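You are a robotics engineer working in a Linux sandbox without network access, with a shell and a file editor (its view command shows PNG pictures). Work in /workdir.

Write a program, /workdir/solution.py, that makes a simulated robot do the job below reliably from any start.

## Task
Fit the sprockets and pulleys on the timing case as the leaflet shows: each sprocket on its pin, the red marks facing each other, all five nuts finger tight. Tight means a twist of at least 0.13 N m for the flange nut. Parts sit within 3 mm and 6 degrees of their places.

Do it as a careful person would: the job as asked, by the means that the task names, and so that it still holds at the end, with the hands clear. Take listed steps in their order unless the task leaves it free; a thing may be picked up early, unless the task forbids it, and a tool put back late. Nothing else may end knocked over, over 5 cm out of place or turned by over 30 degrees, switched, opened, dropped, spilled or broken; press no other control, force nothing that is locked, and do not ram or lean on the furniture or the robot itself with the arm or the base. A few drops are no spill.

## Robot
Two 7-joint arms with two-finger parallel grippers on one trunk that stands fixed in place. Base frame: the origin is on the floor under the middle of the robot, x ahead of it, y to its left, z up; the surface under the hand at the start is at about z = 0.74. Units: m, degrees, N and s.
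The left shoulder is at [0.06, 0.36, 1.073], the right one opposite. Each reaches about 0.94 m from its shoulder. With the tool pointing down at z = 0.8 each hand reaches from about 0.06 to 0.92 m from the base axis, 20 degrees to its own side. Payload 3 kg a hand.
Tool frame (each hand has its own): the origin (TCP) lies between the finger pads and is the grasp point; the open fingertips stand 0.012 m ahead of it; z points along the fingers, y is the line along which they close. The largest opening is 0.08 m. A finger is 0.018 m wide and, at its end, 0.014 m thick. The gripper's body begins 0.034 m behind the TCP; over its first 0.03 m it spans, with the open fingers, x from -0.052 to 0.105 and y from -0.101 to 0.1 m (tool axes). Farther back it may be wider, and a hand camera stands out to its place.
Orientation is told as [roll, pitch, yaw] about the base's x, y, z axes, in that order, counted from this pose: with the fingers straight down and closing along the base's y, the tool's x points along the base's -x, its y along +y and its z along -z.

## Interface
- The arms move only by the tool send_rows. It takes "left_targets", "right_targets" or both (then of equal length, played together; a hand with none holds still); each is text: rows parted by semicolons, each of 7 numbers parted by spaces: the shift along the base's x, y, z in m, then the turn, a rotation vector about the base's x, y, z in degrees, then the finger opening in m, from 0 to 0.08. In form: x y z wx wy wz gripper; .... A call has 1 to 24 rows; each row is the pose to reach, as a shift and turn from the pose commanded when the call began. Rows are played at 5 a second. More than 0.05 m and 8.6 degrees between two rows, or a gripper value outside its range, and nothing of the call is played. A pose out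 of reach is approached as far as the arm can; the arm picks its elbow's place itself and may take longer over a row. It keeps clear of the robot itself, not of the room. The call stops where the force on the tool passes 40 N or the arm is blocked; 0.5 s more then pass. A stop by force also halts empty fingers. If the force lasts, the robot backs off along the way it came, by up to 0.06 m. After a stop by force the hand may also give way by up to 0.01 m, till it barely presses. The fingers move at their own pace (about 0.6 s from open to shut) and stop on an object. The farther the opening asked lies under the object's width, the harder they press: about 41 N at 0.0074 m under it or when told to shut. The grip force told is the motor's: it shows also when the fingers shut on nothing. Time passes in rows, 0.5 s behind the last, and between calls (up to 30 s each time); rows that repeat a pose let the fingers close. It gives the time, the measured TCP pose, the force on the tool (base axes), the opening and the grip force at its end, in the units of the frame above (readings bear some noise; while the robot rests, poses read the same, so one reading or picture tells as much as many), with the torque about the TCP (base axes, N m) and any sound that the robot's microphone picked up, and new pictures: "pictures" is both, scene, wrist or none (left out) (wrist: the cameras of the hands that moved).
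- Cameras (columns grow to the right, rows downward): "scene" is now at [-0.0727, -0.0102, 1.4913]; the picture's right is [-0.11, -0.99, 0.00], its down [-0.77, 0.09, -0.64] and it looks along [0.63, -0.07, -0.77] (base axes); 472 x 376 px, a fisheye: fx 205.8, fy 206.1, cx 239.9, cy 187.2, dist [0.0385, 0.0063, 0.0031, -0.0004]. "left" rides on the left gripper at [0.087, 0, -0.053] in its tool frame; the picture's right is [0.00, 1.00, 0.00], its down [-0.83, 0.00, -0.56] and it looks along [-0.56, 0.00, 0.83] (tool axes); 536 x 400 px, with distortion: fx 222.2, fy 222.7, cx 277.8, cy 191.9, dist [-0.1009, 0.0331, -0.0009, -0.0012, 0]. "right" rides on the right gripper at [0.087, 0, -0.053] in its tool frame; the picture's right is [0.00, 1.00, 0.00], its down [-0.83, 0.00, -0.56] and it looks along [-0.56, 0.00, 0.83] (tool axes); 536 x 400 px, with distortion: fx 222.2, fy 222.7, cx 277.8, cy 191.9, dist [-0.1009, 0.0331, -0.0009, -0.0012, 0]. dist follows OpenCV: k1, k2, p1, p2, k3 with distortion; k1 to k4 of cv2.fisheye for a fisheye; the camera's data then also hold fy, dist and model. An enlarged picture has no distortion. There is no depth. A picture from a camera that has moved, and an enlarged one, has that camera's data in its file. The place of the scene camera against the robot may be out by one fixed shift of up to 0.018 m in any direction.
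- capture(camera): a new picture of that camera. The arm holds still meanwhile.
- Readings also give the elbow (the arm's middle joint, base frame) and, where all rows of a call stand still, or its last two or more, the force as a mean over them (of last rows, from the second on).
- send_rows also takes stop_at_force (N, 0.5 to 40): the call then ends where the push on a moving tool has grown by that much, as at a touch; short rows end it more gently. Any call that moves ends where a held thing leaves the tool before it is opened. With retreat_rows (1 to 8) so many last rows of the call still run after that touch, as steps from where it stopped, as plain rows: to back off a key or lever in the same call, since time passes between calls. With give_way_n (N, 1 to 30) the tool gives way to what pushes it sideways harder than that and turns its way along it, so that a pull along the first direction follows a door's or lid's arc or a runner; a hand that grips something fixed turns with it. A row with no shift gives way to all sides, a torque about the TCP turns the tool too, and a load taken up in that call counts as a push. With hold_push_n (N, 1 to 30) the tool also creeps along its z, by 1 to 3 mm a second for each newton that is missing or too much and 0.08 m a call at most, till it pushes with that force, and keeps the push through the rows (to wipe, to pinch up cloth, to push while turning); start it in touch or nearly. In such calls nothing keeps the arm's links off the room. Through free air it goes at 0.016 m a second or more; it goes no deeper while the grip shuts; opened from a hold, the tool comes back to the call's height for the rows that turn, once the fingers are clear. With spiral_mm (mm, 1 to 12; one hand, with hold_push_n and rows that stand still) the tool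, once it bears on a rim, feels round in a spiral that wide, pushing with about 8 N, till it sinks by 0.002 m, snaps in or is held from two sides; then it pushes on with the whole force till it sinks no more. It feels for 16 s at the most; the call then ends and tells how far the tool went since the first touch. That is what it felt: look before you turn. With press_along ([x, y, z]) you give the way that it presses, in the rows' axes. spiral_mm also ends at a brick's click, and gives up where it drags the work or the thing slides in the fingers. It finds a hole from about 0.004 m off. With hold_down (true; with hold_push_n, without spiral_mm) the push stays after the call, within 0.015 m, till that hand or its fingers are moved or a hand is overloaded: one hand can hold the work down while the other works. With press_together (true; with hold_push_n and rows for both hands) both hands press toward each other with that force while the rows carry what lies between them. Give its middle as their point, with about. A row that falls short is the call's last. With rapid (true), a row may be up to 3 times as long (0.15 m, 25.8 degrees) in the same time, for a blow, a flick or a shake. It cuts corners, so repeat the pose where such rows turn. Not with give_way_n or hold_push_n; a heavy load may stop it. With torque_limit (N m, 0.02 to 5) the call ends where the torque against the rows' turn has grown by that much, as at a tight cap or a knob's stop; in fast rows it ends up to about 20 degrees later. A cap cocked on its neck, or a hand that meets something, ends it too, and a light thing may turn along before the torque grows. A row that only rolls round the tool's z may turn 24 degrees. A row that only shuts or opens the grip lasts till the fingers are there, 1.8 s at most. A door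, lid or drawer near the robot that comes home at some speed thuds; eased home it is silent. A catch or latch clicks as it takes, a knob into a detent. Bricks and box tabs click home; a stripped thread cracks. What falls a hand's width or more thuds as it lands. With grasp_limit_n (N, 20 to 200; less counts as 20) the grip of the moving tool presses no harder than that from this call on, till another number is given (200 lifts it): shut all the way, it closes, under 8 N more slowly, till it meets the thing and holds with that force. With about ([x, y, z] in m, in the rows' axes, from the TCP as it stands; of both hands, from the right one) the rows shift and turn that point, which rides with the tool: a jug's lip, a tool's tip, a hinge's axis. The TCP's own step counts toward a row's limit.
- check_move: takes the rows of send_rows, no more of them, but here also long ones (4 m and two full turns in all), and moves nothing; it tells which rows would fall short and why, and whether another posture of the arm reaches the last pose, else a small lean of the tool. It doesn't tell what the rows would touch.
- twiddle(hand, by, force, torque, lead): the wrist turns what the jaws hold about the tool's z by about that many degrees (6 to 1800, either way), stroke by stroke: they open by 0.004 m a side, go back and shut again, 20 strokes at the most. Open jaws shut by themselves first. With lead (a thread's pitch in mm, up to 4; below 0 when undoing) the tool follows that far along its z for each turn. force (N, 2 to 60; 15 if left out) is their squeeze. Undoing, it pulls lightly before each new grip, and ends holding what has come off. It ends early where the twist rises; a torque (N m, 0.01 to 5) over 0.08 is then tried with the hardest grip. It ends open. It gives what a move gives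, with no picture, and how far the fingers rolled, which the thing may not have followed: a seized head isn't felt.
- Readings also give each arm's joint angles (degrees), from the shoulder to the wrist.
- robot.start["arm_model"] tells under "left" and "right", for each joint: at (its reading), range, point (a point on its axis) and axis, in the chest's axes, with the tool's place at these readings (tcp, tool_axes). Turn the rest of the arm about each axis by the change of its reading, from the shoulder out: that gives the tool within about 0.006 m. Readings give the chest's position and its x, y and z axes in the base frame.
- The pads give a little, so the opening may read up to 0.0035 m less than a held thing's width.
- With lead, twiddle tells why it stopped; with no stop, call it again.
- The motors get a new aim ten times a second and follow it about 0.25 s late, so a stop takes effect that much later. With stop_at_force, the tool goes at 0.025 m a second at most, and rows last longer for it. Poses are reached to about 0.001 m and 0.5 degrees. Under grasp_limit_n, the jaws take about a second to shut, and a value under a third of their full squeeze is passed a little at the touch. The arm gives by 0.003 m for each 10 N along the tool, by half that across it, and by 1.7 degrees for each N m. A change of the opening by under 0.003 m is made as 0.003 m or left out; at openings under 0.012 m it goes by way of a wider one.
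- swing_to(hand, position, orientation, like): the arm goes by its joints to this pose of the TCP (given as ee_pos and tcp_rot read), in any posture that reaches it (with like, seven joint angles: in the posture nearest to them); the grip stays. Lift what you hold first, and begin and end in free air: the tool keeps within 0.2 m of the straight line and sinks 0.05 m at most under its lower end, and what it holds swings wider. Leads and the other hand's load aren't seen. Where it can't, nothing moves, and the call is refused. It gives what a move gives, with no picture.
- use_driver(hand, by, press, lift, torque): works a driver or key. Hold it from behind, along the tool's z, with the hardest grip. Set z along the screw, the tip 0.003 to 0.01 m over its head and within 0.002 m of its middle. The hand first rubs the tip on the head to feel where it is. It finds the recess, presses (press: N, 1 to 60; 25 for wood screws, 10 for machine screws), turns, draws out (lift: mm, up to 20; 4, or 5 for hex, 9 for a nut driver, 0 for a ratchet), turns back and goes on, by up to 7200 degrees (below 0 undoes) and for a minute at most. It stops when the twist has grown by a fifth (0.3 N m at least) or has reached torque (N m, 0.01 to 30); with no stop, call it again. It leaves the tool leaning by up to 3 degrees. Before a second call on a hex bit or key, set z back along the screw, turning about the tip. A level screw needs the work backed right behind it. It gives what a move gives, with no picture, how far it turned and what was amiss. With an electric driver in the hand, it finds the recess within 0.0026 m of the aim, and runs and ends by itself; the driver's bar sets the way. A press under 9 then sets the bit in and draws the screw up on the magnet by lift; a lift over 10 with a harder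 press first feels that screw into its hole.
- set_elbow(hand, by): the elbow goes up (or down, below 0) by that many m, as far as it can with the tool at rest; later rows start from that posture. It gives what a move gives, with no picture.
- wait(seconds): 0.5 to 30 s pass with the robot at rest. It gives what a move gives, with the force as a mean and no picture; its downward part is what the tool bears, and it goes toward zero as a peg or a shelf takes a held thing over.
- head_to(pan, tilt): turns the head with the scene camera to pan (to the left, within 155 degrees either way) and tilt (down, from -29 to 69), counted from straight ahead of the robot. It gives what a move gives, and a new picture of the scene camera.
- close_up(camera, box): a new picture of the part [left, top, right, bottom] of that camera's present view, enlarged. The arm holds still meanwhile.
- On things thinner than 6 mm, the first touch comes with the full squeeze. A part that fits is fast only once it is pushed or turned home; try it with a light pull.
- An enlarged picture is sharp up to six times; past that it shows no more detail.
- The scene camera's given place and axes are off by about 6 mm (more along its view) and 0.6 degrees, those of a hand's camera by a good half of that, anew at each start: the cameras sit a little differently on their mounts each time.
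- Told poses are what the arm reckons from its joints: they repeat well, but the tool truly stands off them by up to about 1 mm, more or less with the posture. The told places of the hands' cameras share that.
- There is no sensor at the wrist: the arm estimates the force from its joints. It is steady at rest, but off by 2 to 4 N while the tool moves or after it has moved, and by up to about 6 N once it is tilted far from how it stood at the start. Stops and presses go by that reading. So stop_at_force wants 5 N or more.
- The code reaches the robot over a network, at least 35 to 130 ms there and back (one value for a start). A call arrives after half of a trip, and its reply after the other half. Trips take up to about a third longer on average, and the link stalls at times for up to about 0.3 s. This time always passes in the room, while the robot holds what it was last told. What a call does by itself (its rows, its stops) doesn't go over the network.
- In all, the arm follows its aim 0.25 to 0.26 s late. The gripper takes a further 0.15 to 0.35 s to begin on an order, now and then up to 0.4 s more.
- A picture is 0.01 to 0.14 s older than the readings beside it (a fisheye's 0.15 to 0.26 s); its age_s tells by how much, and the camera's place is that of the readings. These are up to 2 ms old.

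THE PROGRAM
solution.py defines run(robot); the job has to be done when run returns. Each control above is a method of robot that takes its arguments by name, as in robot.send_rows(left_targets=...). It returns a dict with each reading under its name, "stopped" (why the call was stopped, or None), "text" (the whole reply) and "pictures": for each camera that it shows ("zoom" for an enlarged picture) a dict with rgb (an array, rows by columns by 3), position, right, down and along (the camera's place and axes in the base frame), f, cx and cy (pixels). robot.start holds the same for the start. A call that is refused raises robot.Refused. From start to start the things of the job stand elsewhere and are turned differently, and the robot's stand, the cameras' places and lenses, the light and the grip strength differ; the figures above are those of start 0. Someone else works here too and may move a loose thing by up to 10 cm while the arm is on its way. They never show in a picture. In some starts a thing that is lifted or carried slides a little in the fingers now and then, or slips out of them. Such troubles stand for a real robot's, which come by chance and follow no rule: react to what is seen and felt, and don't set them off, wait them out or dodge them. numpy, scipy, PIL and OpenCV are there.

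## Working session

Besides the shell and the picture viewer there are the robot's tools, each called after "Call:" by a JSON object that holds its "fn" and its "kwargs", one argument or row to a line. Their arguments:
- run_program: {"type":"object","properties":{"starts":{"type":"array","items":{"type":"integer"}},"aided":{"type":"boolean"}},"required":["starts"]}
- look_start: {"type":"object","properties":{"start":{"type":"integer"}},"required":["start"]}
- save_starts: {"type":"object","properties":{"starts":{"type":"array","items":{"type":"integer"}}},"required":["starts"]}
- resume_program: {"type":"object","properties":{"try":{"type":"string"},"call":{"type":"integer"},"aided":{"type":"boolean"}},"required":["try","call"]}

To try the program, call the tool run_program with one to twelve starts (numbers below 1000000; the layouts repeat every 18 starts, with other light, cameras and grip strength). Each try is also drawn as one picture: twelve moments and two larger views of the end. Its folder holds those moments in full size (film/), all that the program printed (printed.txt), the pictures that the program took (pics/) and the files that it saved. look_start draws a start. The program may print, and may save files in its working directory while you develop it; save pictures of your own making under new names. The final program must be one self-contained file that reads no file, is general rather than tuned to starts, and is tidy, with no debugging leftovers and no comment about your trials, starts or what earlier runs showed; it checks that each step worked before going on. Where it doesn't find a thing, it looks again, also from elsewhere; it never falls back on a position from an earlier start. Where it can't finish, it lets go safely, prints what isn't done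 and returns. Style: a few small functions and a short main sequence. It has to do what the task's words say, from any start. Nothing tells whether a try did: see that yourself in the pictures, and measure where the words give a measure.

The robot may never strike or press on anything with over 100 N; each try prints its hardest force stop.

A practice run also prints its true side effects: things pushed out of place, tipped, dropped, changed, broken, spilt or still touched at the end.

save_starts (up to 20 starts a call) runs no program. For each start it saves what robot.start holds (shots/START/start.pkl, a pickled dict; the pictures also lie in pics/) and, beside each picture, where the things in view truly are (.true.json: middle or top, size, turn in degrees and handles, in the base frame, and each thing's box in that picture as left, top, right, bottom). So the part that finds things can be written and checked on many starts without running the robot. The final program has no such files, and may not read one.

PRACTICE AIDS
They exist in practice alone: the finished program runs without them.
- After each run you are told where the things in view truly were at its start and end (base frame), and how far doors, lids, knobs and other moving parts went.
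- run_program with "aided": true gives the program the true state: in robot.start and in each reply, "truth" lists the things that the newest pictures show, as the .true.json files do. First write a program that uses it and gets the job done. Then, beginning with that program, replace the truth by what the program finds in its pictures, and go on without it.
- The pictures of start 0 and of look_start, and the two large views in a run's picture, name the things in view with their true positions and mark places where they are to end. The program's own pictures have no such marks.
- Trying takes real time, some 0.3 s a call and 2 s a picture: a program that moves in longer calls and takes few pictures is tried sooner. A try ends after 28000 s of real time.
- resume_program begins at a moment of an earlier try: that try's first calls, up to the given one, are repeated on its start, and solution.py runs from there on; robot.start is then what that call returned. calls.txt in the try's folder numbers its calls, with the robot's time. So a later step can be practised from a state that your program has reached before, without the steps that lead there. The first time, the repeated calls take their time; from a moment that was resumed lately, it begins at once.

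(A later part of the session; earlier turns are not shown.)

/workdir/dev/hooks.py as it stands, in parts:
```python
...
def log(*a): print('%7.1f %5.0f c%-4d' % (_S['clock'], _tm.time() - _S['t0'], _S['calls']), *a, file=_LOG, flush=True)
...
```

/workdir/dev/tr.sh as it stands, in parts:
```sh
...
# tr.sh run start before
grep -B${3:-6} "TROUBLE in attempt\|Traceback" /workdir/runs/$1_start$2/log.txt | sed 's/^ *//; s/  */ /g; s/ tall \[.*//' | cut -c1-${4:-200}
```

Call:
{"fn": "run_program", "kwargs": {
  "starts": [21,23,8,9,13,14,15,16,17],
  "aided": true
}}

```text
start 21: the program ran to its end; ended at 1495 s after 376 calls; force stops 0; side effects: none; picture: runs/026_start21/film.png
truly, at the start (base frame, m): cam sprocket middle [0.471, 0.382, 0.755], turned 91.0 degrees; sprocket washer middle [0.642, 0.523, 0.756], turned -96.0 degrees; drive pin middle [0.807, 0.419, 0.752], turned 94.0 degrees; cam sprocket middle [0.642, 0.353, 0.755], turned -90.0 degrees; sprocket washer middle [0.636, 0.467, 0.756], turned -96.0 degrees; crank sprocket middle [0.593, -0.225, 0.753], turned 157.0 degrees; belt guide middle [0.782, -0.233, 0.756], turned -84.0 degrees; idler pulley middle [0.7, -0.004, 0.753], turned -51.0 degrees; tensioner pulley middle [0.418, 0.07, 0.753], turned -148.0 degrees; flange nut middle [0.589, -0.109, 0.746], turned -22.0 degrees; flange nut middle [0.448, -0.097, 0.746], turned 149.0 degrees; flange nut middle [0.514, -0.292, 0.746], turned -103.0 degrees; flange nut middle [0.486, 0.023, 0.746], turned -17.0 degrees; flange nut middle [0.706, -0.168, 0.746], turned -67.0 degrees; pin rack middle [0.55, 0.495, 0.748], turned -90.0 degrees; washer rest middle [0.639, 0.495, 0.747], turned -96.0 degrees
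truly, at the end (base frame, m): cam sprocket middle [0.553, 0.213, 0.783], turned -1.0 degrees; sprocket washer middle [0.553, 0.212, 0.8], turned -126.0 degrees; drive pin middle [0.569, 0.213, 0.768], turned -122.0 degrees; cam sprocket middle [0.667, 0.213, 0.783], turned -178.0 degrees; sprocket washer middle [0.667, 0.213, 0.8], turned -156.0 degrees; crank sprocket middle [0.61, -0.012, 0.781], turned -88.0 degrees; belt guide middle [0.61, -0.012, 0.796], turned -72.0 degrees; idler pulley middle [0.676, 0.083, 0.781], turned -51.0 degrees; tensioner pulley middle [0.544, 0.096, 0.781], turned -157.0 degrees; flange nut middle [0.553, 0.213, 0.809], turned -58.0 degrees; flange nut middle [0.676, 0.083, 0.801], turned -60.0 degrees; flange nut middle [0.667, 0.213, 0.809], turned -57.0 degrees; flange nut middle [0.61, -0.012, 0.804], turned -78.0 degrees; pin rack middle [0.55, 0.495, 0.748], turned -90.0 degrees

start 23: the program ran to its end; ended at 1604 s after 472 calls; force stops 0; side effects: none; picture: runs/026_start23/film.png
truly, at the start (base frame, m): drive pin middle [0.447, 0.073, 0.752], turned 99.0 degrees; cam sprocket middle [0.529, 0.22, 0.755], turned -13.0 degrees; sprocket washer middle [0.668, 0.382, 0.756], turned -101.0 degrees; drive pin middle [0.655, 0.166, 0.752], turned -2.0 degrees; cam sprocket middle [0.809, 0.388, 0.755], turned 31.0 degrees; sprocket washer middle [0.657, 0.327, 0.756], turned -101.0 degrees; crank sprocket middle [0.544, -0.201, 0.753], turned -141.0 degrees; belt guide middle [0.706, -0.422, 0.756], turned -118.0 degrees; idler pulley middle [0.673, -0.283, 0.753], turned -6.0 degrees; tensioner pulley middle [0.682, -0.198, 0.753], turned 173.0 degrees; flange nut middle [0.454, -0.124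, 0.746], turned 50.0 degrees; flange nut middle [0.415, -0.373, 0.746], turned 95.0 degrees; flange nut middle [0.619, -0.506, 0.746], turned -67.0 degrees; flange nut middle [0.806, -0.336, 0.746], turned -175.0 degrees; flange nut middle [0.807, -0.239, 0.746], turned -111.0 degrees; timing leaflet middle [0.871, 0.02, 0.873], turned -92.0 degrees
truly, at the end (base frame, m): cam sprocket middle [0.667, 0.063, 0.783], turned 177.0 degrees; sprocket washer middle [0.553, 0.062, 0.8], turned -134.0 degrees; drive pin middle [0.651, 0.063, 0.768], turned 15.0 degrees; cam sprocket middle [0.553, 0.063, 0.783], turned 1.0 degrees; sprocket washer middle [0.667, 0.063, 0.8], turned -170.0 degrees; crank sprocket middle [0.61, -0.162, 0.781], turned -87.0 degrees; belt guide middle [0.61, -0.162, 0.796], turned -147.0 degrees; idler pulley middle [0.676, -0.067, 0.781], turned 26.0 degrees; tensioner pulley middle [0.544, -0.054, 0.781], turned -109.0 degrees; flange nut middle [0.667, 0.063, 0.809], turned 38.0 degrees; flange nut middle [0.544, -0.054, 0.801], turned 120.0 degrees; flange nut middle [0.676, -0.067, 0.801], turned -16.0 degrees; flange nut middle [0.61, -0.162, 0.804], turned 151.0 degrees; flange nut middle [0.553, 0.063, 0.809], turned -140.0 degrees; pin rack middle [0.55, 0.345, 0.748], turned -90.0 degrees
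crank sprocket at the crank stud: the fingers met something on the way down
belt guide at the crank stud: the fingers met something on the way down
belt guide at the crank stud: the fingers met something on the way down

start 8: the program ran to its end; ended at 2069 s after 584 calls; force stops 0; side effects: none; picture: runs/026_start8/film.png
truly, at the start (base frame, m): drive pin middle [0.608, 0.493, 0.752], turned 178.0 degrees; cam sprocket middle [0.445, 0.121, 0.755], turned -73.0 degrees; sprocket washer middle [0.768, 0.308, 0.756], turned -116.0 degrees; drive pin middle [0.747, 0.126, 0.752], turned -88.0 degrees; cam sprocket middle [0.601, 0.214, 0.755], turned -83.0 degrees; sprocket washer middle [0.743, 0.257, 0.756], turned -116.0 degrees; crank sprocket middle [0.644, -0.412, 0.753], turned 94.0 degrees; belt guide middle [0.676, -0.288, 0.756], turned -102.0 degrees; idler pulley middle [0.709, -0.182, 0.753], turned 55.0 degrees; tensioner pulley middle [0.56, -0.419, 0.753], turned 65.0 degrees; flange nut middle [0.39, -0.381, 0.746], turned -123.0 degrees; flange nut middle [0.817, -0.426, 0.746], turned 131.0 degrees; flange nut middle [0.765, -0.4, 0.746], turned -74.0 degrees; flange nut middle [0.41, -0.05, 0.746], turned -93.0 degrees; flange nut middle [0.554, -0.507, 0.746], turned -39.0 degrees; guide rest middle [0.676, -0.288, 0.747], turned -102.0 degrees
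truly, at the end (base frame, m): drive pin middle [0.569, 0.063, 0.768], turned -11.0 degrees; cam sprocket middle [0.553, 0.063, 0.783], turned -1.0 degrees; sprocket washer middle [0.552, 0.063, 0.8], turned -137.0 degrees; drive pin middle [0.651, 0.063, 0.768], turned -92.0 degrees; cam sprocket middle [0.667, 0.063, 0.783], turned -176.0 degrees; sprocket washer middle [0.667, 0.063, 0.8], turned -67.0 degrees; crank sprocket middle [0.61, -0.162, 0.781], turned -91.0 degrees; belt guide middle [0.609, -0.163, 0.796], turned -84.0 degrees; idler pulley middle [0.676, -0.067, 0.781], turned 64.0 degrees; tensioner pulley middle [0.544, -0.054, 0.781], turned 105.0 degrees; flange nut middle [0.553, 0.063, 0.809], turned -134.0 degrees; flange nut middle [0.676, -0.067, 0.801], turned 60.0 degrees; flange nut middle [0.61, -0.162, 0.804], turned -89.0 degrees; flange nut middle [0.667, 0.063, 0.809], turned -130.0 degrees; flange nut middle [0.544, -0.054, 0.801], turned -2.0 degrees; pin rack middle [0.55, 0.345, 0.748], turned -90.0 degrees
cam sprocket at the near cam stud: the left hand was stopped: stopped in row 5 (left hand): the held thing left the tool; the commanded pose is now the measured one
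cam sprocket at the near cam stud: the fingers did not get hold of it
sprocket washer at the near cam stud: the left hand was stopped: stopped in row 5 (left hand): the held thing left the tool; the commanded pose is now the measured one
flange nut at the near cam stud: it does not come tight
flange nut at the idler stud: the right hand was stopped: stopped in row 4 (right hand): the held thing left the tool; the commanded pose is now the measured one

start 9: the program ran to its end; ended at 1475 s after 396 calls; force stops 0; side effects: none; picture: runs/026_start9/film.png
truly, at the start (base frame, m): drive pin middle [0.631, 0.492, 0.752], turned -64.0 degrees; cam sprocket middle [0.454, 0.238, 0.755], turned 135.0 degrees; sprocket washer middle [0.764, 0.424, 0.756], turned -79.0 degrees; drive pin middle [0.673, 0.45, 0.752], turned 142.0 degrees; cam sprocket middle [0.625, 0.325, 0.755], turned 90.0 degrees; sprocket washer middle [0.775, 0.369, 0.756], turned -79.0 degrees; crank sprocket middle [0.496, -0.006, 0.753], turned 74.0 degrees; belt guide middle [0.728, -0.246, 0.756], turned -101.0 degrees; idler pulley middle [0.544, -0.367, 0.753], turned -7.0 degrees; tensioner pulley middle [0.705, -0.071, 0.753], turned -85.0 degrees; flange nut middle [0.912, -0.261, 0.746], turned -3.0 degrees; flange nut middle [0.47, -0.191, 0.746], turned 82.0 degrees; flange nut middle [0.637, -0.172, 0.746], turned -169.0 degrees; flange nut middle [0.445, -0.137, 0.746], turned 62.0 degrees; flange nut middle [0.469, -0.083, 0.746], turned -29.0 degrees; pin rack middle [0.55, 0.445, 0.748], turned -90.0 degrees
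truly, at the end (base frame, m): drive pin middle [0.569, 0.163, 0.768], turned 104.0 degrees; cam sprocket middle [0.553, 0.163, 0.783], turned -1.0 degrees; sprocket washer middle [0.554, 0.163, 0.8], turned -99.0 degrees; drive pin middle [0.651, 0.163, 0.768], turned 144.0 degrees; cam sprocket middle [0.667, 0.163, 0.783], turned 178.0 degrees; sprocket washer middle [0.667, 0.163, 0.8], turned -49.0 degrees; crank sprocket middle [0.61, -0.062, 0.781], turned -89.0 degrees; belt guide middle [0.609, -0.062, 0.796], turned -81.0 degrees; idler pulley middle [0.676, 0.033, 0.781], turned 23.0 degrees; tensioner pulley middle [0.544, 0.046, 0.781], turned -96.0 degrees; flange nut middle [0.676, 0.033, 0.801], turned -61.0 degrees; flange nut middle [0.544, 0.046, 0.801], turned 121.0 degrees; flange nut middle [0.61, -0.062, 0.804], turned 99.0 degrees; flange nut middle [0.667, 0.163, 0.809], turned -10.0 degrees; pin rack middle [0.55, 0.445, 0.748], turned -90.0 degrees

start 13: the program ran to its end; ended at 1639 s after 435 calls; force stops 0; side effects: none; picture: runs/026_start13/film.png
truly, at the start (base frame, m): drive pin middle [0.528, 0.113, 0.752], turned 74.0 degrees; cam sprocket middle [0.428, 0.239, 0.755], turned -163.0 degrees; sprocket washer middle [0.681, 0.402, 0.756], turned -87.0 degrees; drive pin middle [0.555, 0.268, 0.752], turned 180.0 degrees; cam sprocket middle [0.806, 0.421, 0.755], turned 119.0 degrees; sprocket washer middle [0.684, 0.346, 0.756], turned -87.0 degrees; crank sprocket middle [0.618, -0.118, 0.753], turned 67.0 degrees; belt guide middle [0.779, -0.284, 0.756], turned -91.0 degrees; idler pulley middle [0.697, -0.406, 0.753], turned 107.0 degrees; tensioner pulley middle [0.436, -0.243, 0.753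], turned 83.0 degrees; flange nut middle [0.868, -0.176, 0.746], turned 90.0 degrees; flange nut middle [0.488, -0.025, 0.746], turned -81.0 degrees; flange nut middle [0.665, -0.179, 0.746], turned 105.0 degrees; flange nut middle [0.649, -0.275, 0.746], turned 49.0 degrees; flange nut middle [0.789, -0.17, 0.746], turned -32.0 degrees; washer rest middle [0.682, 0.374, 0.747], turned -87.0 degrees
truly, at the end (base frame, m): drive pin middle [0.619, 0.163, 0.768], turned -78.0 degrees; cam sprocket middle [0.603, 0.163, 0.783], turned 2.0 degrees; sprocket washer middle [0.603, 0.163, 0.8], turned -106.0 degrees; drive pin middle [0.701, 0.163, 0.768], turned -170.0 degrees; cam sprocket middle [0.717, 0.163, 0.783], turned 177.0 degrees; sprocket washer middle [0.716, 0.163, 0.8], turned -58.0 degrees; crank sprocket middle [0.66, -0.062, 0.781], turned -90.0 degrees; belt guide middle [0.66, -0.063, 0.796], turned -72.0 degrees; idler pulley middle [0.726, 0.033, 0.781], turned 137.0 degrees; tensioner pulley middle [0.594, 0.046, 0.781], turned 103.0 degrees; flange nut middle [0.726, 0.033, 0.801], turned 58.0 degrees; flange nut middle [0.717, 0.163, 0.809], turned -145.0 degrees; flange nut middle [0.603, 0.163, 0.809], turned 63.0 degrees; flange nut middle [0.594, 0.046, 0.801], turned 70.0 degrees; flange nut middle [0.66, -0.062, 0.804], turned -76.0 degrees; pin rack middle [0.6, 0.445, 0.748], turned -90.0 degrees
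cam sprocket at the near cam stud: the fingers met something on the way down

start 14: the program ran to its end; ended at 1941 s after 468 calls; force stops 1, the hardest at 40 N; side effects: none; picture: runs/026_start14/film.png
truly, at the start (base frame, m): drive pin middle [0.583, 0.292, 0.752], turned -11.0 degrees; cam sprocket middle [0.428, 0.187, 0.755], turned 151.0 degrees; sprocket washer middle [0.79, 0.488, 0.756], turned -104.0 degrees; drive pin middle [0.548, 0.363, 0.752], turned 60.0 degrees; cam sprocket middle [0.72, 0.277, 0.755], turned 38.0 degrees; sprocket washer middle [0.776, 0.434, 0.756], turned -104.0 degrees; crank sprocket middle [0.535, -0.408, 0.753], turned -177.0 degrees; belt guide middle [0.833, -0.286, 0.756], turned -101.0 degrees; idler pulley middle [0.694, -0.444, 0.753], turned -13.0 degrees; tensioner pulley middle [0.74, -0.138, 0.753], turned -34.0 degrees; flange nut middle [0.628, -0.276, 0.746], turned 99.0 degrees; flange nut middle [0.75, -0.219, 0.746], turned -4.0 degrees; flange nut middle [0.515, -0.32, 0.746], turned 114.0 degrees; flange nut middle [0.589, -0.086, 0.746], turned -106.0 degrees; flange nut middle [0.729, -0.285, 0.746], turned -37.0 degrees; pin rack middle [0.6, 0.445, 0.748], turned -90.0 degrees
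truly, at the end (base frame, m): drive pin middle [0.701, 0.163, 0.768], turned 7.0 degrees; cam sprocket middle [0.603, 0.163, 0.783], turned -1.0 degrees; sprocket washer middle [0.603, 0.163, 0.8], turned -126.0 degrees; drive pin middle [0.619, 0.163, 0.768], turned -123.0 degrees; cam sprocket middle [0.717, 0.163, 0.783], turned 177.0 degrees; sprocket washer middle [0.716, 0.163, 0.8], turned 175.0 degrees; crank sprocket middle [0.66, -0.062, 0.781], turned -89.0 degrees; belt guide middle [0.66, -0.062, 0.796], turned -92.0 degrees; idler pulley middle [0.726, 0.033, 0.781], turned 27.0 degrees; tensioner pulley middle [0.594, 0.046, 0.781], turned 6.0 degrees; flange nut middle [0.66, -0.062, 0.804], turned 103.0 degrees; flange nut middle [0.603, 0.163, 0.809], turned -10.0 degrees; flange nut middle [0.726, 0.033, 0.801], turned 120.0 degrees; flange nut middle [0.717, 0.163, 0.809], turned -8.0 degrees; flange nut middle [0.594, 0.046, 0.801], turned 10.0 degrees; pin rack middle [0.6, 0.445, 0.748], turned -90.0 degrees
flange nut at the near cam stud: it does not come tight

start 15: the program ran to its end; ended at 1396 s after 373 calls; force stops 0; side effects: none; picture: runs/026_start15/film.png
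truly, at the start (base frame, m): drive pin middle [0.616, 0.442, 0.752], turned 97.0 degrees; cam sprocket middle [0.497, 0.219, 0.755], turned 163.0 degrees; sprocket washer middle [0.674, 0.39, 0.756], turned -85.0 degrees; drive pin middle [0.807, 0.09, 0.752], turned -28.0 degrees; cam sprocket middle [0.798, 0.263, 0.755], turned -94.0 degrees; sprocket washer middle [0.679, 0.334, 0.756], turned -85.0 degrees; crank sprocket middle [0.773, -0.284, 0.753], turned -93.0 degrees; belt guide middle [0.882, -0.381, 0.756], turned -122.0 degrees; idler pulley middle [0.565, -0.26, 0.753], turned 73.0 degrees; tensioner pulley middle [0.655, -0.505, 0.753], turned 173.0 degrees; flange nut middle [0.609, -0.187, 0.746], turned 147.0 degrees; flange nut middle [0.71, -0.433, 0.746], turned -113.0 degrees; flange nut middle [0.656, -0.392, 0.746], turned -14.0 degrees; flange nut middle [0.497, -0.146, 0.746], turned 101.0 degrees; flange nut middle [0.611, -0.359, 0.746], turned 129.0 degrees; pin rack middle [0.6, 0.345, 0.748], turned -90.0 degrees
truly, at the end (base frame, m): drive pin middle [0.619, 0.063, 0.768], turned -82.0 degrees; cam sprocket middle [0.603, 0.063, 0.783], turned 1.0 degrees; sprocket washer middle [0.603, 0.064, 0.8], turned -115.0 degrees; drive pin middle [0.701, 0.063, 0.768], turned -12.0 degrees; cam sprocket middle [0.717, 0.063, 0.783], turned -178.0 degrees; sprocket washer middle [0.717, 0.064, 0.8], turned -65.0 degrees; crank sprocket middle [0.66, -0.162, 0.781], turned -87.0 degrees; belt guide middle [0.661, -0.162, 0.796], turned -117.0 degrees; idler pulley middle [0.726, -0.067, 0.781], turned 83.0 degrees; tensioner pulley middle [0.594, -0.054, 0.781], turned -148.0 degrees; flange nut middle [0.717, 0.063, 0.809], turned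 -120.0 degrees; flange nut middle [0.726, -0.067, 0.801], turned -71.0 degrees; flange nut middle [0.594, -0.054, 0.801], turned 0.0 degrees; flange nut middle [0.603, 0.063, 0.809], turned 110.0 degrees; flange nut middle [0.66, -0.162, 0.804], turned 152.0 degrees

start 16: the program ran to its end; ended at 1402 s after 355 calls; force stops 0; side effects: none; picture: runs/026_start16/film.png
truly, at the start (base frame, m): drive pin middle [0.69, 0.276, 0.752], turned -86.0 degrees; cam sprocket middle [0.477, 0.299, 0.755], turned 118.0 degrees; sprocket washer middle [0.688, 0.516, 0.756], turned -103.0 degrees; drive pin middle [0.445, 0.438, 0.752], turned -21.0 degrees; cam sprocket middle [0.789, 0.378, 0.755], turned -5.0 degrees; sprocket washer middle [0.676, 0.461, 0.756], turned -103.0 degrees; crank sprocket middle [0.497, -0.209, 0.753], turned -163.0 degrees; belt guide middle [0.753, -0.185, 0.756], turned -63.0 degrees; idler pulley middle [0.766, -0.063, 0.753], turned -103.0 degrees; tensioner pulley middle [0.471, -0.038, 0.753], turned -3.0 degrees; flange nut middle [0.554, -0.103, 0.746], turned -171.0 degrees; flange nut middle [0.813, -0.416, 0.746], turned 145.0 degrees; flange nut middle [0.749, -0.315, 0.746], turned -106.0 degrees; flange nut middle [0.654, -0.203, 0.746], turned -75.0 degrees; flange nut middle [0.675, -0.403, 0.746], turned 44.0 degrees; pin rack middle [0.6, 0.445, 0.748], turned -90.0 degrees
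truly, at the end (base frame, m): drive pin middle [0.701, 0.163, 0.768], turned -75.0 degrees; cam sprocket middle [0.603, 0.163, 0.783], turned -2.0 degrees; sprocket washer middle [0.603, 0.163, 0.8], turned -133.0 degrees; drive pin middle [0.619, 0.163, 0.768], turned 144.0 degrees; cam sprocket middle [0.717, 0.163, 0.783], turned -180.0 degrees; sprocket washer middle [0.716, 0.162, 0.8], turned -173.0 degrees; crank sprocket middle [0.66, -0.062, 0.781], turned -89.0 degrees; belt guide middle [0.661, -0.062, 0.796], turned -53.0 degrees; idler pulley middle [0.726, 0.033, 0.781], turned -53.0 degrees; tensioner pulley middle [0.594, 0.046, 0.781], turned -3.0 degrees; flange nut middle [0.717, 0.163, 0.809], turned 170.0 degrees; flange nut middle [0.726, 0.033, 0.801], turned 61.0 degrees; flange nut middle [0.66, -0.062, 0.804], turned -81.0 degrees; flange nut middle [0.603, 0.163, 0.809], turned -71.0 degrees; flange nut middle [0.594, 0.046, 0.801], turned 70.0 degrees; pin rack middle [0.6, 0.445, 0.748], turned -90.0 degrees

start 17: the program ran to its end; ended at 1636 s after 470 calls; force stops 0; side effects: none; picture: runs/026_start17/film.png
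truly, at the start (base frame, m): drive pin middle [0.612, 0.426, 0.752], turned -122.0 degrees; cam sprocket middle [0.473, 0.224, 0.755], turned 90.0 degrees; sprocket washer middle [0.745, 0.414, 0.756], turned -96.0 degrees; drive pin middle [0.74, 0.533, 0.752], turned -93.0 degrees; cam sprocket middle [0.7, 0.227, 0.755], turned -56.0 degrees; sprocket washer middle [0.739, 0.359, 0.756], turned -96.0 degrees; crank sprocket middle [0.631, -0.221, 0.753], turned -13.0 degrees; belt guide middle [0.729, -0.386, 0.756], turned -95.0 degrees; idler pulley middle [0.543, -0.353, 0.753], turned 67.0 degrees; tensioner pulley middle [0.912, -0.291, 0.753], turned -59.0 degrees; flange nut middle [0.689, -0.158, 0.746], turned 175.0 degrees; flange nut middle [0.492, -0.091, 0.746], turned -162.0 degrees; flange nut middle [0.724, -0.494, 0.746], turned 120.0 degrees; flange nut middle [0.731, 0.002, 0.746], turned 77.0 degrees; flange nut middle [0.61, -0.312, 0.746], turned -86.0 degrees; guide rest middle [0.729, -0.386, 0.747], turned -95.0 degrees
truly, at the end (base frame, m): drive pin middle [0.651, 0.113, 0.768], turned -123.0 degrees; cam sprocket middle [0.553, 0.113, 0.783], turned -1.0 degrees; sprocket washer middle [0.553, 0.112, 0.8], turned -127.0 degrees; drive pin middle [0.569, 0.113, 0.768], turned 77.0 degrees; cam sprocket middle [0.667, 0.113, 0.783], turned -177.0 degrees; sprocket washer middle [0.667, 0.113, 0.8], turned -166.0 degrees; crank sprocket middle [0.61, -0.112, 0.781], turned -88.0 degrees; belt guide middle [0.611, -0.112, 0.796], turned -92.0 degrees; idler pulley middle [0.676, -0.017, 0.781], turned 96.0 degrees; tensioner pulley middle [0.544, -0.004, 0.781], turned -9.0 degrees; flange nut middle [0.553, 0.113, 0.809],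 turned 60.0 degrees; flange nut middle [0.667, 0.113, 0.809], turned 168.0 degrees; flange nut middle [0.676, -0.017, 0.801], turned 179.0 degrees; flange nut middle [0.544, -0.004, 0.801], turned 71.0 degrees; flange nut middle [0.61, -0.112, 0.804], turned -90.0 degrees; pin rack middle [0.55, 0.395, 0.748], turned -90.0 degrees
belt guide at the crank stud: the right hand was stopped: stopped in row 7 (right hand): the held thing left the tool; the commanded pose is now the measured one
belt guide at the crank stud: the fingers met something on the way down
flange nut at the far cam stud: the right hand was stopped: stopped in row 1 (right hand): the held thing left the tool; the commanded pose is now the measured one
```

```bash
cd /workdir; for s in 14 8; do echo == $s; grep -B34 -A3 "TROUBLE in attempt it does not come tight" runs/026_start$s/log.txt | sed 's/^ *//; s/  */ /g; s/ tall \[.*//' | grep -v "send . 2 " | cut -c1-330; done
```

```text
== 14
945.9 1335 c324 RESISTS False
982.0 1385 c325 twid r 1 [603.2 162.6 818.5] [0.1, 0.4, 82.3] F [-0.1, 0.6, 0.0] T 0.21 g26.6 {'hand': 'right', 'by': 1080, 'force': 45, 'torque': 0.3, 'lead': 1.5} STOP the twist at the wrist rose to the torque asked for ['fingers rolled: 259.0', 'strokes: 6']
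982.0 1385 c325 truth flange nut [603. 163. 809.] -6.0 tilt 0
1003.0 1425 c346 RESISTS False
1003.0 1425 c346 TROUBLE in attempt it does not come tight
1006.5 1431 c349 send r 3 [602.3 162.7 865.2] [0.0, 0.2, 26.0] F [0.5, 1.3, -0.5] T 0.08 g23.8 
== 8
988.1 1319 c383 RESISTS False
999.8 1336 c384 twid r 1 [553.9 63. 819.6] [0.0, 0.1, 19.0] F [0.6, -0.4, 1.0] T -0.02 g27.6 {'hand': 'right', 'by': 1080, 'force': 45, 'torque': 0.3, 'lead': 1.5} STOP the twist at the wrist rose to the torque asked for ['fingers rolled: 2.0', 'strokes: 2']
1021.5 1374 c405 RESISTS False
1021.5 1374 c405 TROUBLE in attempt it does not come tight
1025.1 1379 c408 send r 3 [554.3 62.4 865.5] [0.0, -0.1, -33.4] F [-0.4, 0.3, 0.5] T -0.09 g24.0 
```

```bash
cd /workdir; f() { sed 's/^ *//; s/  */ /g; s/ tall \[.*//; s/{.hand.*lead.: 1.5}//' | cut -c1-${1:-220}; }; for s in 14; do echo == $s; awk '/c29[0-9] |c30[0-9] |c31[0-9] |c32[0-9] |c34[6-9] |c35[0-9] |c36[0-9] /' runs/026_start$s/log.txt | f | awk 'NR<=75'; done
```

```text
== 14
774.0 1081 c290 send r 6 [ 748.9 -218.9 769.8] [-0.2, 0.1, 26.7] F [-0.6, 1.0, 0.2] T 0.15 g25.7 
775.4 1082 c291 send r 4 [ 749. -218.9 769.9] [-0.2, 0.1, 26.7] F [-0.7, 0.9, 0.1] T 0.16 g25.7 
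776.8 1084 c292 send r 4 [ 749.6 -218.6 769.7] [-0.2, 0.1, 26.7] F [-0.6, 0.8, 0.4] T 0.17 g25.7 
778.4 1085 c293 send r 5 [ 749.5 -218.6 756. ] [-0.1, 0.1, 26.7] F [0.3, 0.7, 0.9] T 0.08 g25.7 {'stop_at_force': 10} 
779.6 1086 c294 send r 2 [ 749.4 -218.6 755.9] [-0.1, 0.1, 26.7] F [0.3, 0.6, 0.9] T 0.09 g16.5 
779.6 1086 c294 truth flange nut [ 750. -218. 747.] -3.0 tilt 0
781.4 1089 c295 send r 6 [ 748.8 -218.1 865. ] [-0.1, 0.2, 27.2] F [0.0, 1.3, -1.0] T 0.19 g16.5 
781.4 1089 c295 truth flange nut [ 749. -218. 856.] -3.0 tilt 0
784.5 1096 c296 send r 13 [601.4 163.3 864.5] [-0.1, 0.0, 40.4] F [-0.5, -0.2, 0.0] T 0.12 g16.5 
784.5 1096 c296 truth flange nut [602. 164. 855.] 10.0 tilt 0
784.5 1097 c297 align v057 in_hand 3 [ -0.21 -0.28 16.09 -29.79 -0.16] d [-0.21 -0.28 -0.25 0.21 -0.16] share 0.51
784.5 1097 c297 align v057 in_hand 3 [ -2.86 -0.01 19.5 -30.37 0.54] d [-2.86 -0.01 -0.83 -0.37 0.54] share 0.24
784.5 1097 c297 align v057 in_hand 3 [ 1.79 -0.22 24.85 -29.86 -0.3 ] d [ 1.79 -0.22 0.52 0.14 -0.3 ] share 0.15
786.2 1099 c298 send r 4 [601.6 162.6 832.3] [-0.1, 0.0, 40.4] F [-0.6, 1.3, -0.1] T 0.01 g16.5 
786.2 1099 c298 truth flange nut [602. 163. 823.] 10.0 tilt 0
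787.6 1101 c299 send r 3 [602.3 162.2 828. ] [-0.1, 0.0, 40.4] F [-0.7, 1.2, 0.8] T 0.23 g16.5 {'stop_at_force': 8} STOP stopped in row 3 (right hand): touch 
787.6 1101 c299 truth flange nut [603. 163. 818.] 10.0 tilt 0
792.3 1110 c300 send r 2 [602.2 162.1 827.9] [0.0, -0.7, 40.4] F [-0.3, 1.3, 1.1] T 0.24 g16.5 {'hold_push_n': 8, 'spiral_mm': 3} STOP stopped in row 2 (right hand): it sank and bears again, or is held from two sides ['t
855.2 1192 c301 twid r 1 [603. 163.3 822.7] [0.5, 0.0, -69.8] F [-1.3, 0.3, -0.5] T 0.26 g26.6  ['fingers rolled: 1010.0', 'strokes: 7']
855.2 1192 c301 truth flange nut [603. 163. 814.] 80.0 tilt 0
916.0 1283 c302 twid r 1 [602.8 163. 819.3] [0.6, -0.3, -70.1] F [0.7, 1.1, 0.7] T 0.1 g26.6  ['fingers rolled: 900.0', 'strokes: 6']
916.0 1283 c302 truth flange nut [603. 163. 811.] -100.0 tilt 0
924.9 1296 c303 twid r 1 [603.2 162.6 819.2] [-0.6, 0.5, 109.9] F [0.2, 1.0, 0.7] T 0.16 g16.5  STOP the force on the tool passed its limit at 40 N (the readings are from after the stop) ['fingers rolled: 0.0', 'strokes:
926.3 1299 c304 send r 2 [603.2 162.6 819.2] [-0.6, 0.5, 109.9] F [-0.4, 0.3, 1.0] T 0.17 g16.5 
927.2 1301 c305 send r 2 [603.2 162.5 819.2] [-0.2, 0.3, 107.0] F [-0.1, -0.3, 0.7] T -0.01 g16.5 
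927.2 1301 c305 truth flange nut [603. 163. 810.] -103.0 tilt 0
928.2 1303 c306 send r 2 [603.2 162.5 819.2] [-0.2, 0.3, 104.2] F [0.0, -1.1, 1.7] T 0.0 g16.5 
929.2 1305 c307 send r 2 [603.2 162.5 819.2] [-0.2, 0.3, 101.4] F [-0.8, -1.0, 1.0] T 0.14 g16.5 
930.2 1307 c308 send r 2 [603.2 162.5 819.1] [-0.2, 0.3, 98.6] F [-0.2, -0.1, 0.4] T 0.08 g16.5 
931.2 1309 c309 send r 2 [603.2 162.5 819.1] [-0.2, 0.3, 95.7] F [0.5, 0.9, 0.9] T 0.09 g16.5 
932.1 1310 c310 send r 2 [603.1 162.5 819.1] [-0.2, 0.3, 92.9] F [0.6, 1.1, 0.5] T 0.05 g16.5 
933.1 1312 c311 send r 2 [603.1 162.5 819.1] [-0.2, 0.3, 90.0] F [-0.2, -0.9, 1.1] T 0.1 g16.5 
934.1 1313 c312 send r 2 [603.1 162.5 819.1] [-0.1, 0.3, 87.2] F [0.4, 0.5, 0.2] T 0.07 g16.5 
935.1 1315 c313 send r 2 [603.1 162.5 819.1] [-0.1, 0.3, 84.5] F [1.1, -0.2, -0.2] T -0.01 g16.5 
936.1 1317 c314 send r 2 [603.1 162.5 819.1] [-0.1, 0.3, 81.6] F [1.4, 1.2, 0.1] T -0.04 g16.5 
937.0 1319 c315 send r 2 [603. 162.5 819.1] [-0.1, 0.3, 78.8] F [-0.4, -0.4, 0.3] T 0.28 g16.5 
938.0 1320 c316 send r 2 [603. 162.5 819. ] [-0.1, 0.3, 76.0] F [0.9, 1.2, 0.2] T 0.13 g16.5 
939.0 1322 c317 send r 2 [603. 162.5 819. ] [-0.1, 0.3, 73.3] F [1.3, 0.8, 0.0] T 0.01 g16.5 
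940.0 1324 c318 send r 2 [603. 162.6 819. ] [-0.1, 0.3, 70.5] F [-0.2, 0.4, -0.4] T 0.35 g16.5 
941.0 1325 c319 send r 2 [603. 162.6 819. ] [-0.1, 0.3, 67.6] F [-0.2, 1.3, -0.4] T 0.14 g16.5 
941.9 1327 c320 send r 2 [602.9 162.6 819. ] [0.0, 0.3, 64.7] F [-1.3, -0.2, 0.9] T 0.04 g16.5 
942.9 1329 c321 send r 2 [602.9 162.6 819. ] [0.0, 0.3, 61.8] F [0.8, 1.4, -0.3] T -0.08 g16.5 
943.9 1331 c322 send r 2 [602.9 162.6 819. ] [0.0, 0.3, 58.8] F [-1.4, -0.7, 0.5] T 0.04 g16.5 
944.9 1333 c323 send r 2 [602.9 162.6 819. ] [0.0, 0.3, 56.0] F [0.3, 1.6, -0.2] T 0.11 g16.5 
945.9 1335 c324 send r 2 [602.8 162.6 818.9] [0.0, 0.3, 52.9] F [0.2, 1.2, 0.4] T 0.14 g16.5 
945.9 1335 c324 RESISTS False
982.0 1385 c325 twid r 1 [603.2 162.6 818.5] [0.1, 0.4, 82.3] F [-0.1, 0.6, 0.0] T 0.21 g26.6  STOP the twist at the wrist rose to the torque asked for ['fingers rolled: 259.0', 'strokes: 6']
982.0 1385 c325 truth flange nut [603. 163. 809.] -6.0 tilt 0
983.4 1388 c326 send r 2 [603.2 162.7 818.5] [0.0, 0.4, 82.5] F [0.7, 1.8, 0.0] T 0.26 g16.5 
984.3 1390 c327 send r 2 [603.2 162.6 818.5] [0.0, 0.4, 79.8] F [-0.1, 0.8, -0.5] T 0.33 g16.9 
985.3 1392 c328 send r 2 [603.2 162.6 818.5] [0.0, 0.3, 77.2] F [0.1, 1.1, -0.8] T 0.3 g17.2 
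986.3 1394 c329 send r 2 [603.2 162.6 818.5] [0.0, 0.3, 74.6] F [1.3, 0.8, -0.2] T 0.24 g17.6 
1003.0 1425 c346 send r 2 [602.7 162.5 818.4] [0.0, 0.3, 26.0] F [-0.4, 1.3, 1.2] T 0.02 g16.7 
1003.0 1425 c346 RESISTS False
1003.0 1425 c346 TROUBLE in attempt it does not come tight
1004.0 1428 c347 send r 2 [602.7 162.5 818.4] [0.0, 0.3, 26.0] F [-0.6, 1.5, 1.2] T 0.02 g16.7 
1005.4 1430 c348 send r 2 [602.7 162.5 818.4] [0.0, 0.3, 26.0] F [0.0, 1.6, 1.1] T 0.1 g23.8 
1006.5 1431 c349 send r 3 [602.3 162.7 865.2] [0.0, 0.2, 26.0] F [0.5, 1.3, -0.5] T 0.08 g23.8 
1011.1 1434 c350 send r 20 [ 349.1 -539.8 1089.6] [0.3, -0.3, 0.0] F [-0.7, 0.6, -0.5] T 0.25 g23.8 
1016.6 1437 c351 send r 20 [602.4 162. 864.8] [0.0, -0.1, 0.0] F [-0.8, 0.6, 1.2] T 0.17 g23.8 
1018.5 1438 c352 send r 3 [601.4 163. 865.1] [0.0, -0.1, 0.0] F [-0.5, 0.2, 0.7] T 0.14 g23.8 
1018.5 1440 c353 seen v058 flang 0 [601.28 163.28 803.73 176.27 0. ] d [0.04 0.09 0.31] share 0.60 {'0@800': 0.6, '0@805': 0.32, '0@810': 0.15}
1018.5 1440 c353 LOCATE True
1021.0 1442 c354 send r 4 [601.3 162.9 864.6] [-0.1, -0.1, 26.3] F [-0.5, 1.0, 0.5] T 0.19 g26.6 
1022.4 1443 c355 send r 4 [600.7 163.4 833.4] [-0.1, -0.1, 26.1] F [-0.3, 0.6, 0.2] T 0.0 g26.6 
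1023.8 1443 c356 send r 4 [600.7 163.4 833.5] [-0.1, -0.1, 26.1] F [-0.3, 0.7, 0.2] T 0.0 g26.6 
1025.1 1444 c357 send r 4 [601.7 163.1 833.3] [-0.1, -0.1, 26.1] F [-0.5, 0.6, 0.5] T 0.02 g26.6 
1026.7 1445 c358 send r 5 [601.3 162.7 820.3] [-0.1, -0.1, 26.1] F [0.4, 0.9, -0.3] T -0.02 g26.6 {'stop_at_force': 10} 
1090.0 1529 c359 twid r 1 [602.4 162.8 819.1] [0.2, 0.3, -62.5] F [-0.4, -0.3, 0.1] T 0.18 g26.8  ['fingers rolled: 811.0', 'strokes: 6']
1151.5 1618 c360 twid r 1 [603.1 162.9 818.6] [0.0, 0.2, -48.1] F [0.4, 0.2, -0.2] T 0.17 g30.6  ['fingers rolled: 551.0', 'strokes: 7']
1197.2 1670 c361 twid r 1 [603.3 162.7 818.1] [0.2, -0.3, 16.7] F [0.7, 0.4, 1.0] T 0.05 g27.9  STOP the twist at the wrist rose to the torque asked for ['fingers rolled: 353.0', 'strokes: 6']
1198.8 1672 c362 send r 2 [603.3 162.7 818.1] [0.2, -0.3, 16.9] F [0.9, 0.2, 1.0] T 0.22 g16.9 
1199.8 1674 c363 send r 2 [603.3 162.7 818.1] [0.2, -0.3, 14.5] F [1.2, 1.3, 0.6] T 0.37 g17.4 
1199.8 1674 c363 RESISTS True
1200.8 1676 c364 send r 2 [603.3 162.7 818.1] [0.1, -0.3, 14.8] F [0.9, 1.0, 0.8] T 0.23 g17.4 
```

```bash
cd /workdir; cat > dev/tw.py <<'EOF'
import re,sys,glob
for f in sorted(sum((glob.glob('/workdir/runs/%s_start*/log.txt'%r) for r in sys.argv[1:]),[])):
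    print('==',f.split('/')[3]); out=''; inn=False; prev=None
    for l in open(f):
        if ' twid ' in l:
            m=re.search(r"rolled: ([\d.]+)', 'strokes: (\d+)",l); z=re.findall(r'\[([^\]]*)\]',l)[0].split()[2]
            st='T' if 'twist at' in l else 'F40' if '40 N' in l else '?' if 'STOP' in l else ''
            out+=' [%s/%s%s z%s]'%(m[1][:-2],m[2],st,z); inn=True
        elif inn and ' send ' in l:
            g=re.search(r'T (\S+) g([\d.]+)',l); ser.append((float(g[1]),float(g[2])))
        elif 'RESISTS' in l:
            out+=' g:'+','.join('%.1f'%g for t,g in ser[:7])+('..' if len(ser)>7 else '')+' T:'+','.join('%d'%(100*t) for t,g in ser[:7])+' '+l.split()[-1][0]; inn=False
        elif 'ATTEMPT flange' in l or 'does not come tight' in l and 'attempt' in l: print(out); out=''
        if ' twid ' in l: ser=[]
EOF
python3 dev/tw.py 026 | cut -c1-330
```

```text
== 026_start13
 [1070/7 z827.4] [900/6 z824.7] [269/6T z823.3] g:16.6,16.6,17.3,17.3,17.6,18.0,18.0.. T:19,32,24,11,20,19,23 F [651/8 z824.1] g:16.2,16.6 T:-2,28 T
 [1010/7 z824.5] [900/6 z822.] [261/4T z822.] g:16.6,16.9 T:27,44 T
 [1030/7 z819.] [900/6 z816.1] [234/4T z815.1] g:18.7,18.7,18.7,18.7,18.7,18.7,18.7.. T:10,20,24,27,9,18,17 T
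 [1030/7 z816.] [900/6 z813.9] [529/7 z813.2] g:16.2,16.6,16.9 T:1,18,34 T
 [1010/7 z815.6] [900/6 z812.1] [529/7 z810.8] g:16.6,16.6 T:9,41 T
== 026_start14
 [1080/7 z825.4] [930/6 z821.6] [380/7 z822.5] g:16.9,17.4,17.6,17.8,18.0,18.3,18.5.. T:18,23,19,12,21,21,7 F [1030/7 z824.8] g:27.7,17.6,17.8 T:0,12,31 T
 [1010/7 z822.7] [900/6 z819.3] [0/0F40 z819.2] g:16.5,16.5,16.5,16.5,16.5,16.5,16.5.. T:17,-1,0,14,8,9,5 F [259/6T z818.5] g:16.5,16.9,17.2,17.6,17.8,18.0,18.3.. T:26,33,30,24,39,33,24 F
 [811/6 z819.1] [551/7 z818.6] [353/6T z818.1] g:16.9,17.4 T:22,37 T
 [1030/7 z818.6] [900/6 z815.3] [720/8 z813.4] g:27.1,16.9,17.2 T:12,26,55 T
 [1030/7 z814.9] [900/6 z810.5] [420/6 z810.5] g:26.6,18.7,18.5,18.3,17.8,17.6,17.2.. T:18,18,19,12,7,9,-19 T
 [1020/7 z814.4] [890/6 z810.6] [642/8T z809.8] g:16.5,16.9,17.4,17.6,17.8,18.3,18.5.. T:34,36,24,27,42,30,21 F [117/6T z809.2] g:16.5,16.9 T:3,37 T
== 026_start15
 [1080/7 z824.] [930/6 z818.9] [135/3T z818.5] g:16.5,16.5 T:-19,34 T
 [1030/7 z823.1] [890/6 z818.8] [234/4T z818.1] g:16.5,16.5 T:-15,33 T
 [1030/7 z817.7] [900/6 z813.5] [235/4T z813.] g:16.2,16.5 T:-18,20 T
 [1030/7 z813.3] [900/6 z809.9] [208/4T z808.9] g:16.5,16.8 T:20,28 T
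 [1010/7 z813.9] [900/6 z810.2] [235/4T z809.] g:16.5,16.8 T:13,51 T
== 026_start16
 [1080/7 z824.9] [930/6 z821.3] [135/3T z821.] g:26.2,16.3,16.3 T:6,7,32 T
 [1000/7 z824.8] [900/6 z821.] [260/4T z819.] g:16.3,16.3 T:-1,54 T
 [1030/7 z819.6] [900/6 z815.8] [235/4T z814.7] g:16.3,16.3,16.3,16.3 T:11,31,31,45 T
 [1030/7 z816.6] [900/6 z811.9] [209/4T z810.6] g:16.7,16.7 T:21,64 T
 [1010/7 z814.8] [900/6 z812.] [250/4T z810.5] g:16.3,16.7 T:18,59 T
== 026_start17
 [990/7 z823.6] [920/6 z820.4] [261/4T z819.5] g:16.4,16.4,16.4 T:-23,0,9 T
 [1020/7 z823.9] [900/6 z821.4] [235/4T z820.4] g:16.4,16.4 T:-27,11 T
 [1030/7 z821.6] [900/6 z818.8] [235/4T z818.] g:16.0,16.0 T:-39,-3 T
 [1030/7 z815.] [900/6 z812.] [209/4T z811.5] g:16.7,16.9 T:-14,19 T
 [1020/7 z816.6] [900/6 z814.3] [234/4T z813.4] g:16.4,16.6 T:-12,21 T
== 026_start21
 [1080/7 z825.8] [940/6 z823.4] [136/3T z822.6] g:26.4,16.3,16.7 T:6,20,41 T
 [980/6 z823.1] [930/6 z819.8] [261/4T z819.] g:16.5,16.7 T:0,28 T
 [1030/7 z819.8] [900/6 z816.8] [352/8T z815.8] g:16.5,16.7 T:-4,24 T
 [1080/7 z816.8] [950/6 z814.3] [711/8 z816.] g:26.4,16.5,16.7,17.2 T:10,17,28,47 T
 [1000/7 z814.6] [900/6 z811.4] [480/7 z810.] g:16.9,17.2 T:18,28 T
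== 026_start23
 [1020/7 z824.7] [900/6 z821.8] [235/4T z820.1] g:16.4,16.4,16.4 T:13,47,66 T
 [1080/7 z825.7] [890/6 z821.8] [185/4T z821.] g:16.4,16.4 T:6,36 T
 [1030/7 z818.1] [900/6 z815.2] [235/4T z814.1] g:16.4,16.4 T:0,38 T
 [1030/7 z813.8] [900/6 z811.2] [209/4T z810.2] g:16.8,16.8 T:28,64 T
 [1020/7 z814.4] [900/6 z812.] [225/4T z810.6] g:17.2,17.2 T:18,50 T
== 026_start8
 [1030/7 z823.6] [900/6 z820.6] [408/8 z820.1] g:16.6,16.4,16.6,17.0,17.2,17.6,17.8.. T:-11,17,22,13,20,14,10 T
 [1030/7 z823.8] [900/6 z821.1] [235/4T z819.5] g:16.6,16.8,17.2,17.2,17.6,17.8,18.0.. T:14,22,18,23,11,8,6 F [2/2T z819.6] g:16.6,16.8,17.2,17.4,17.6,18.0,18.2.. T:10,20,20,15,12,14,-4 F
 [831/9 z822.1] [711/7 z823.7] [711/7 z824.6] g:26.4,16.4,16.6 T:-11,2,16 T
 [1040/7 z818.] [900/6 z814.7] [235/4T z814.2] g:16.4,16.6,17.0,17.4,17.6,17.8,18.0 T:-16,6,5,10,12,2,13 T
 [1040/7 z814.9] [900/6 z810.4] [519/7 z810.6] g:17.4,17.6,18.0,18.2,18.4,18.6,18.6.. T:-2,-1,9,7,2,3,3 T
 [1030/7 z814.5] [900/6 z811.1] [529/7 z809.1] g:16.4,16.6 T:-14,16 T
== 026_start9
 [1080/7 z824.4] [940/6 z821.] [135/3T z820.6] g:26.4,16.5,16.5 T:11,12,42 T
 [1020/7 z823.4] [900/6 z820.1] [235/4T z818.9] g:16.5,16.5 T:1,46 T
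 [1030/7 z819.5] [900/6 z816.1] [235/4T z815.] g:16.5,16.5,16.7 T:-20,11,34 T
 [1080/7 z816.8] [950/6 z814.8] [111/3T z814.7] g:26.4,18.5,18.5,18.5,18.5,18.3,18.3.. T:7,6,21,16,17,12,16 T
 [1020/7 z814.4] [890/6 z811.6] [424/7T z810.4] g:18.0,18.3 T:-7,21 T
```

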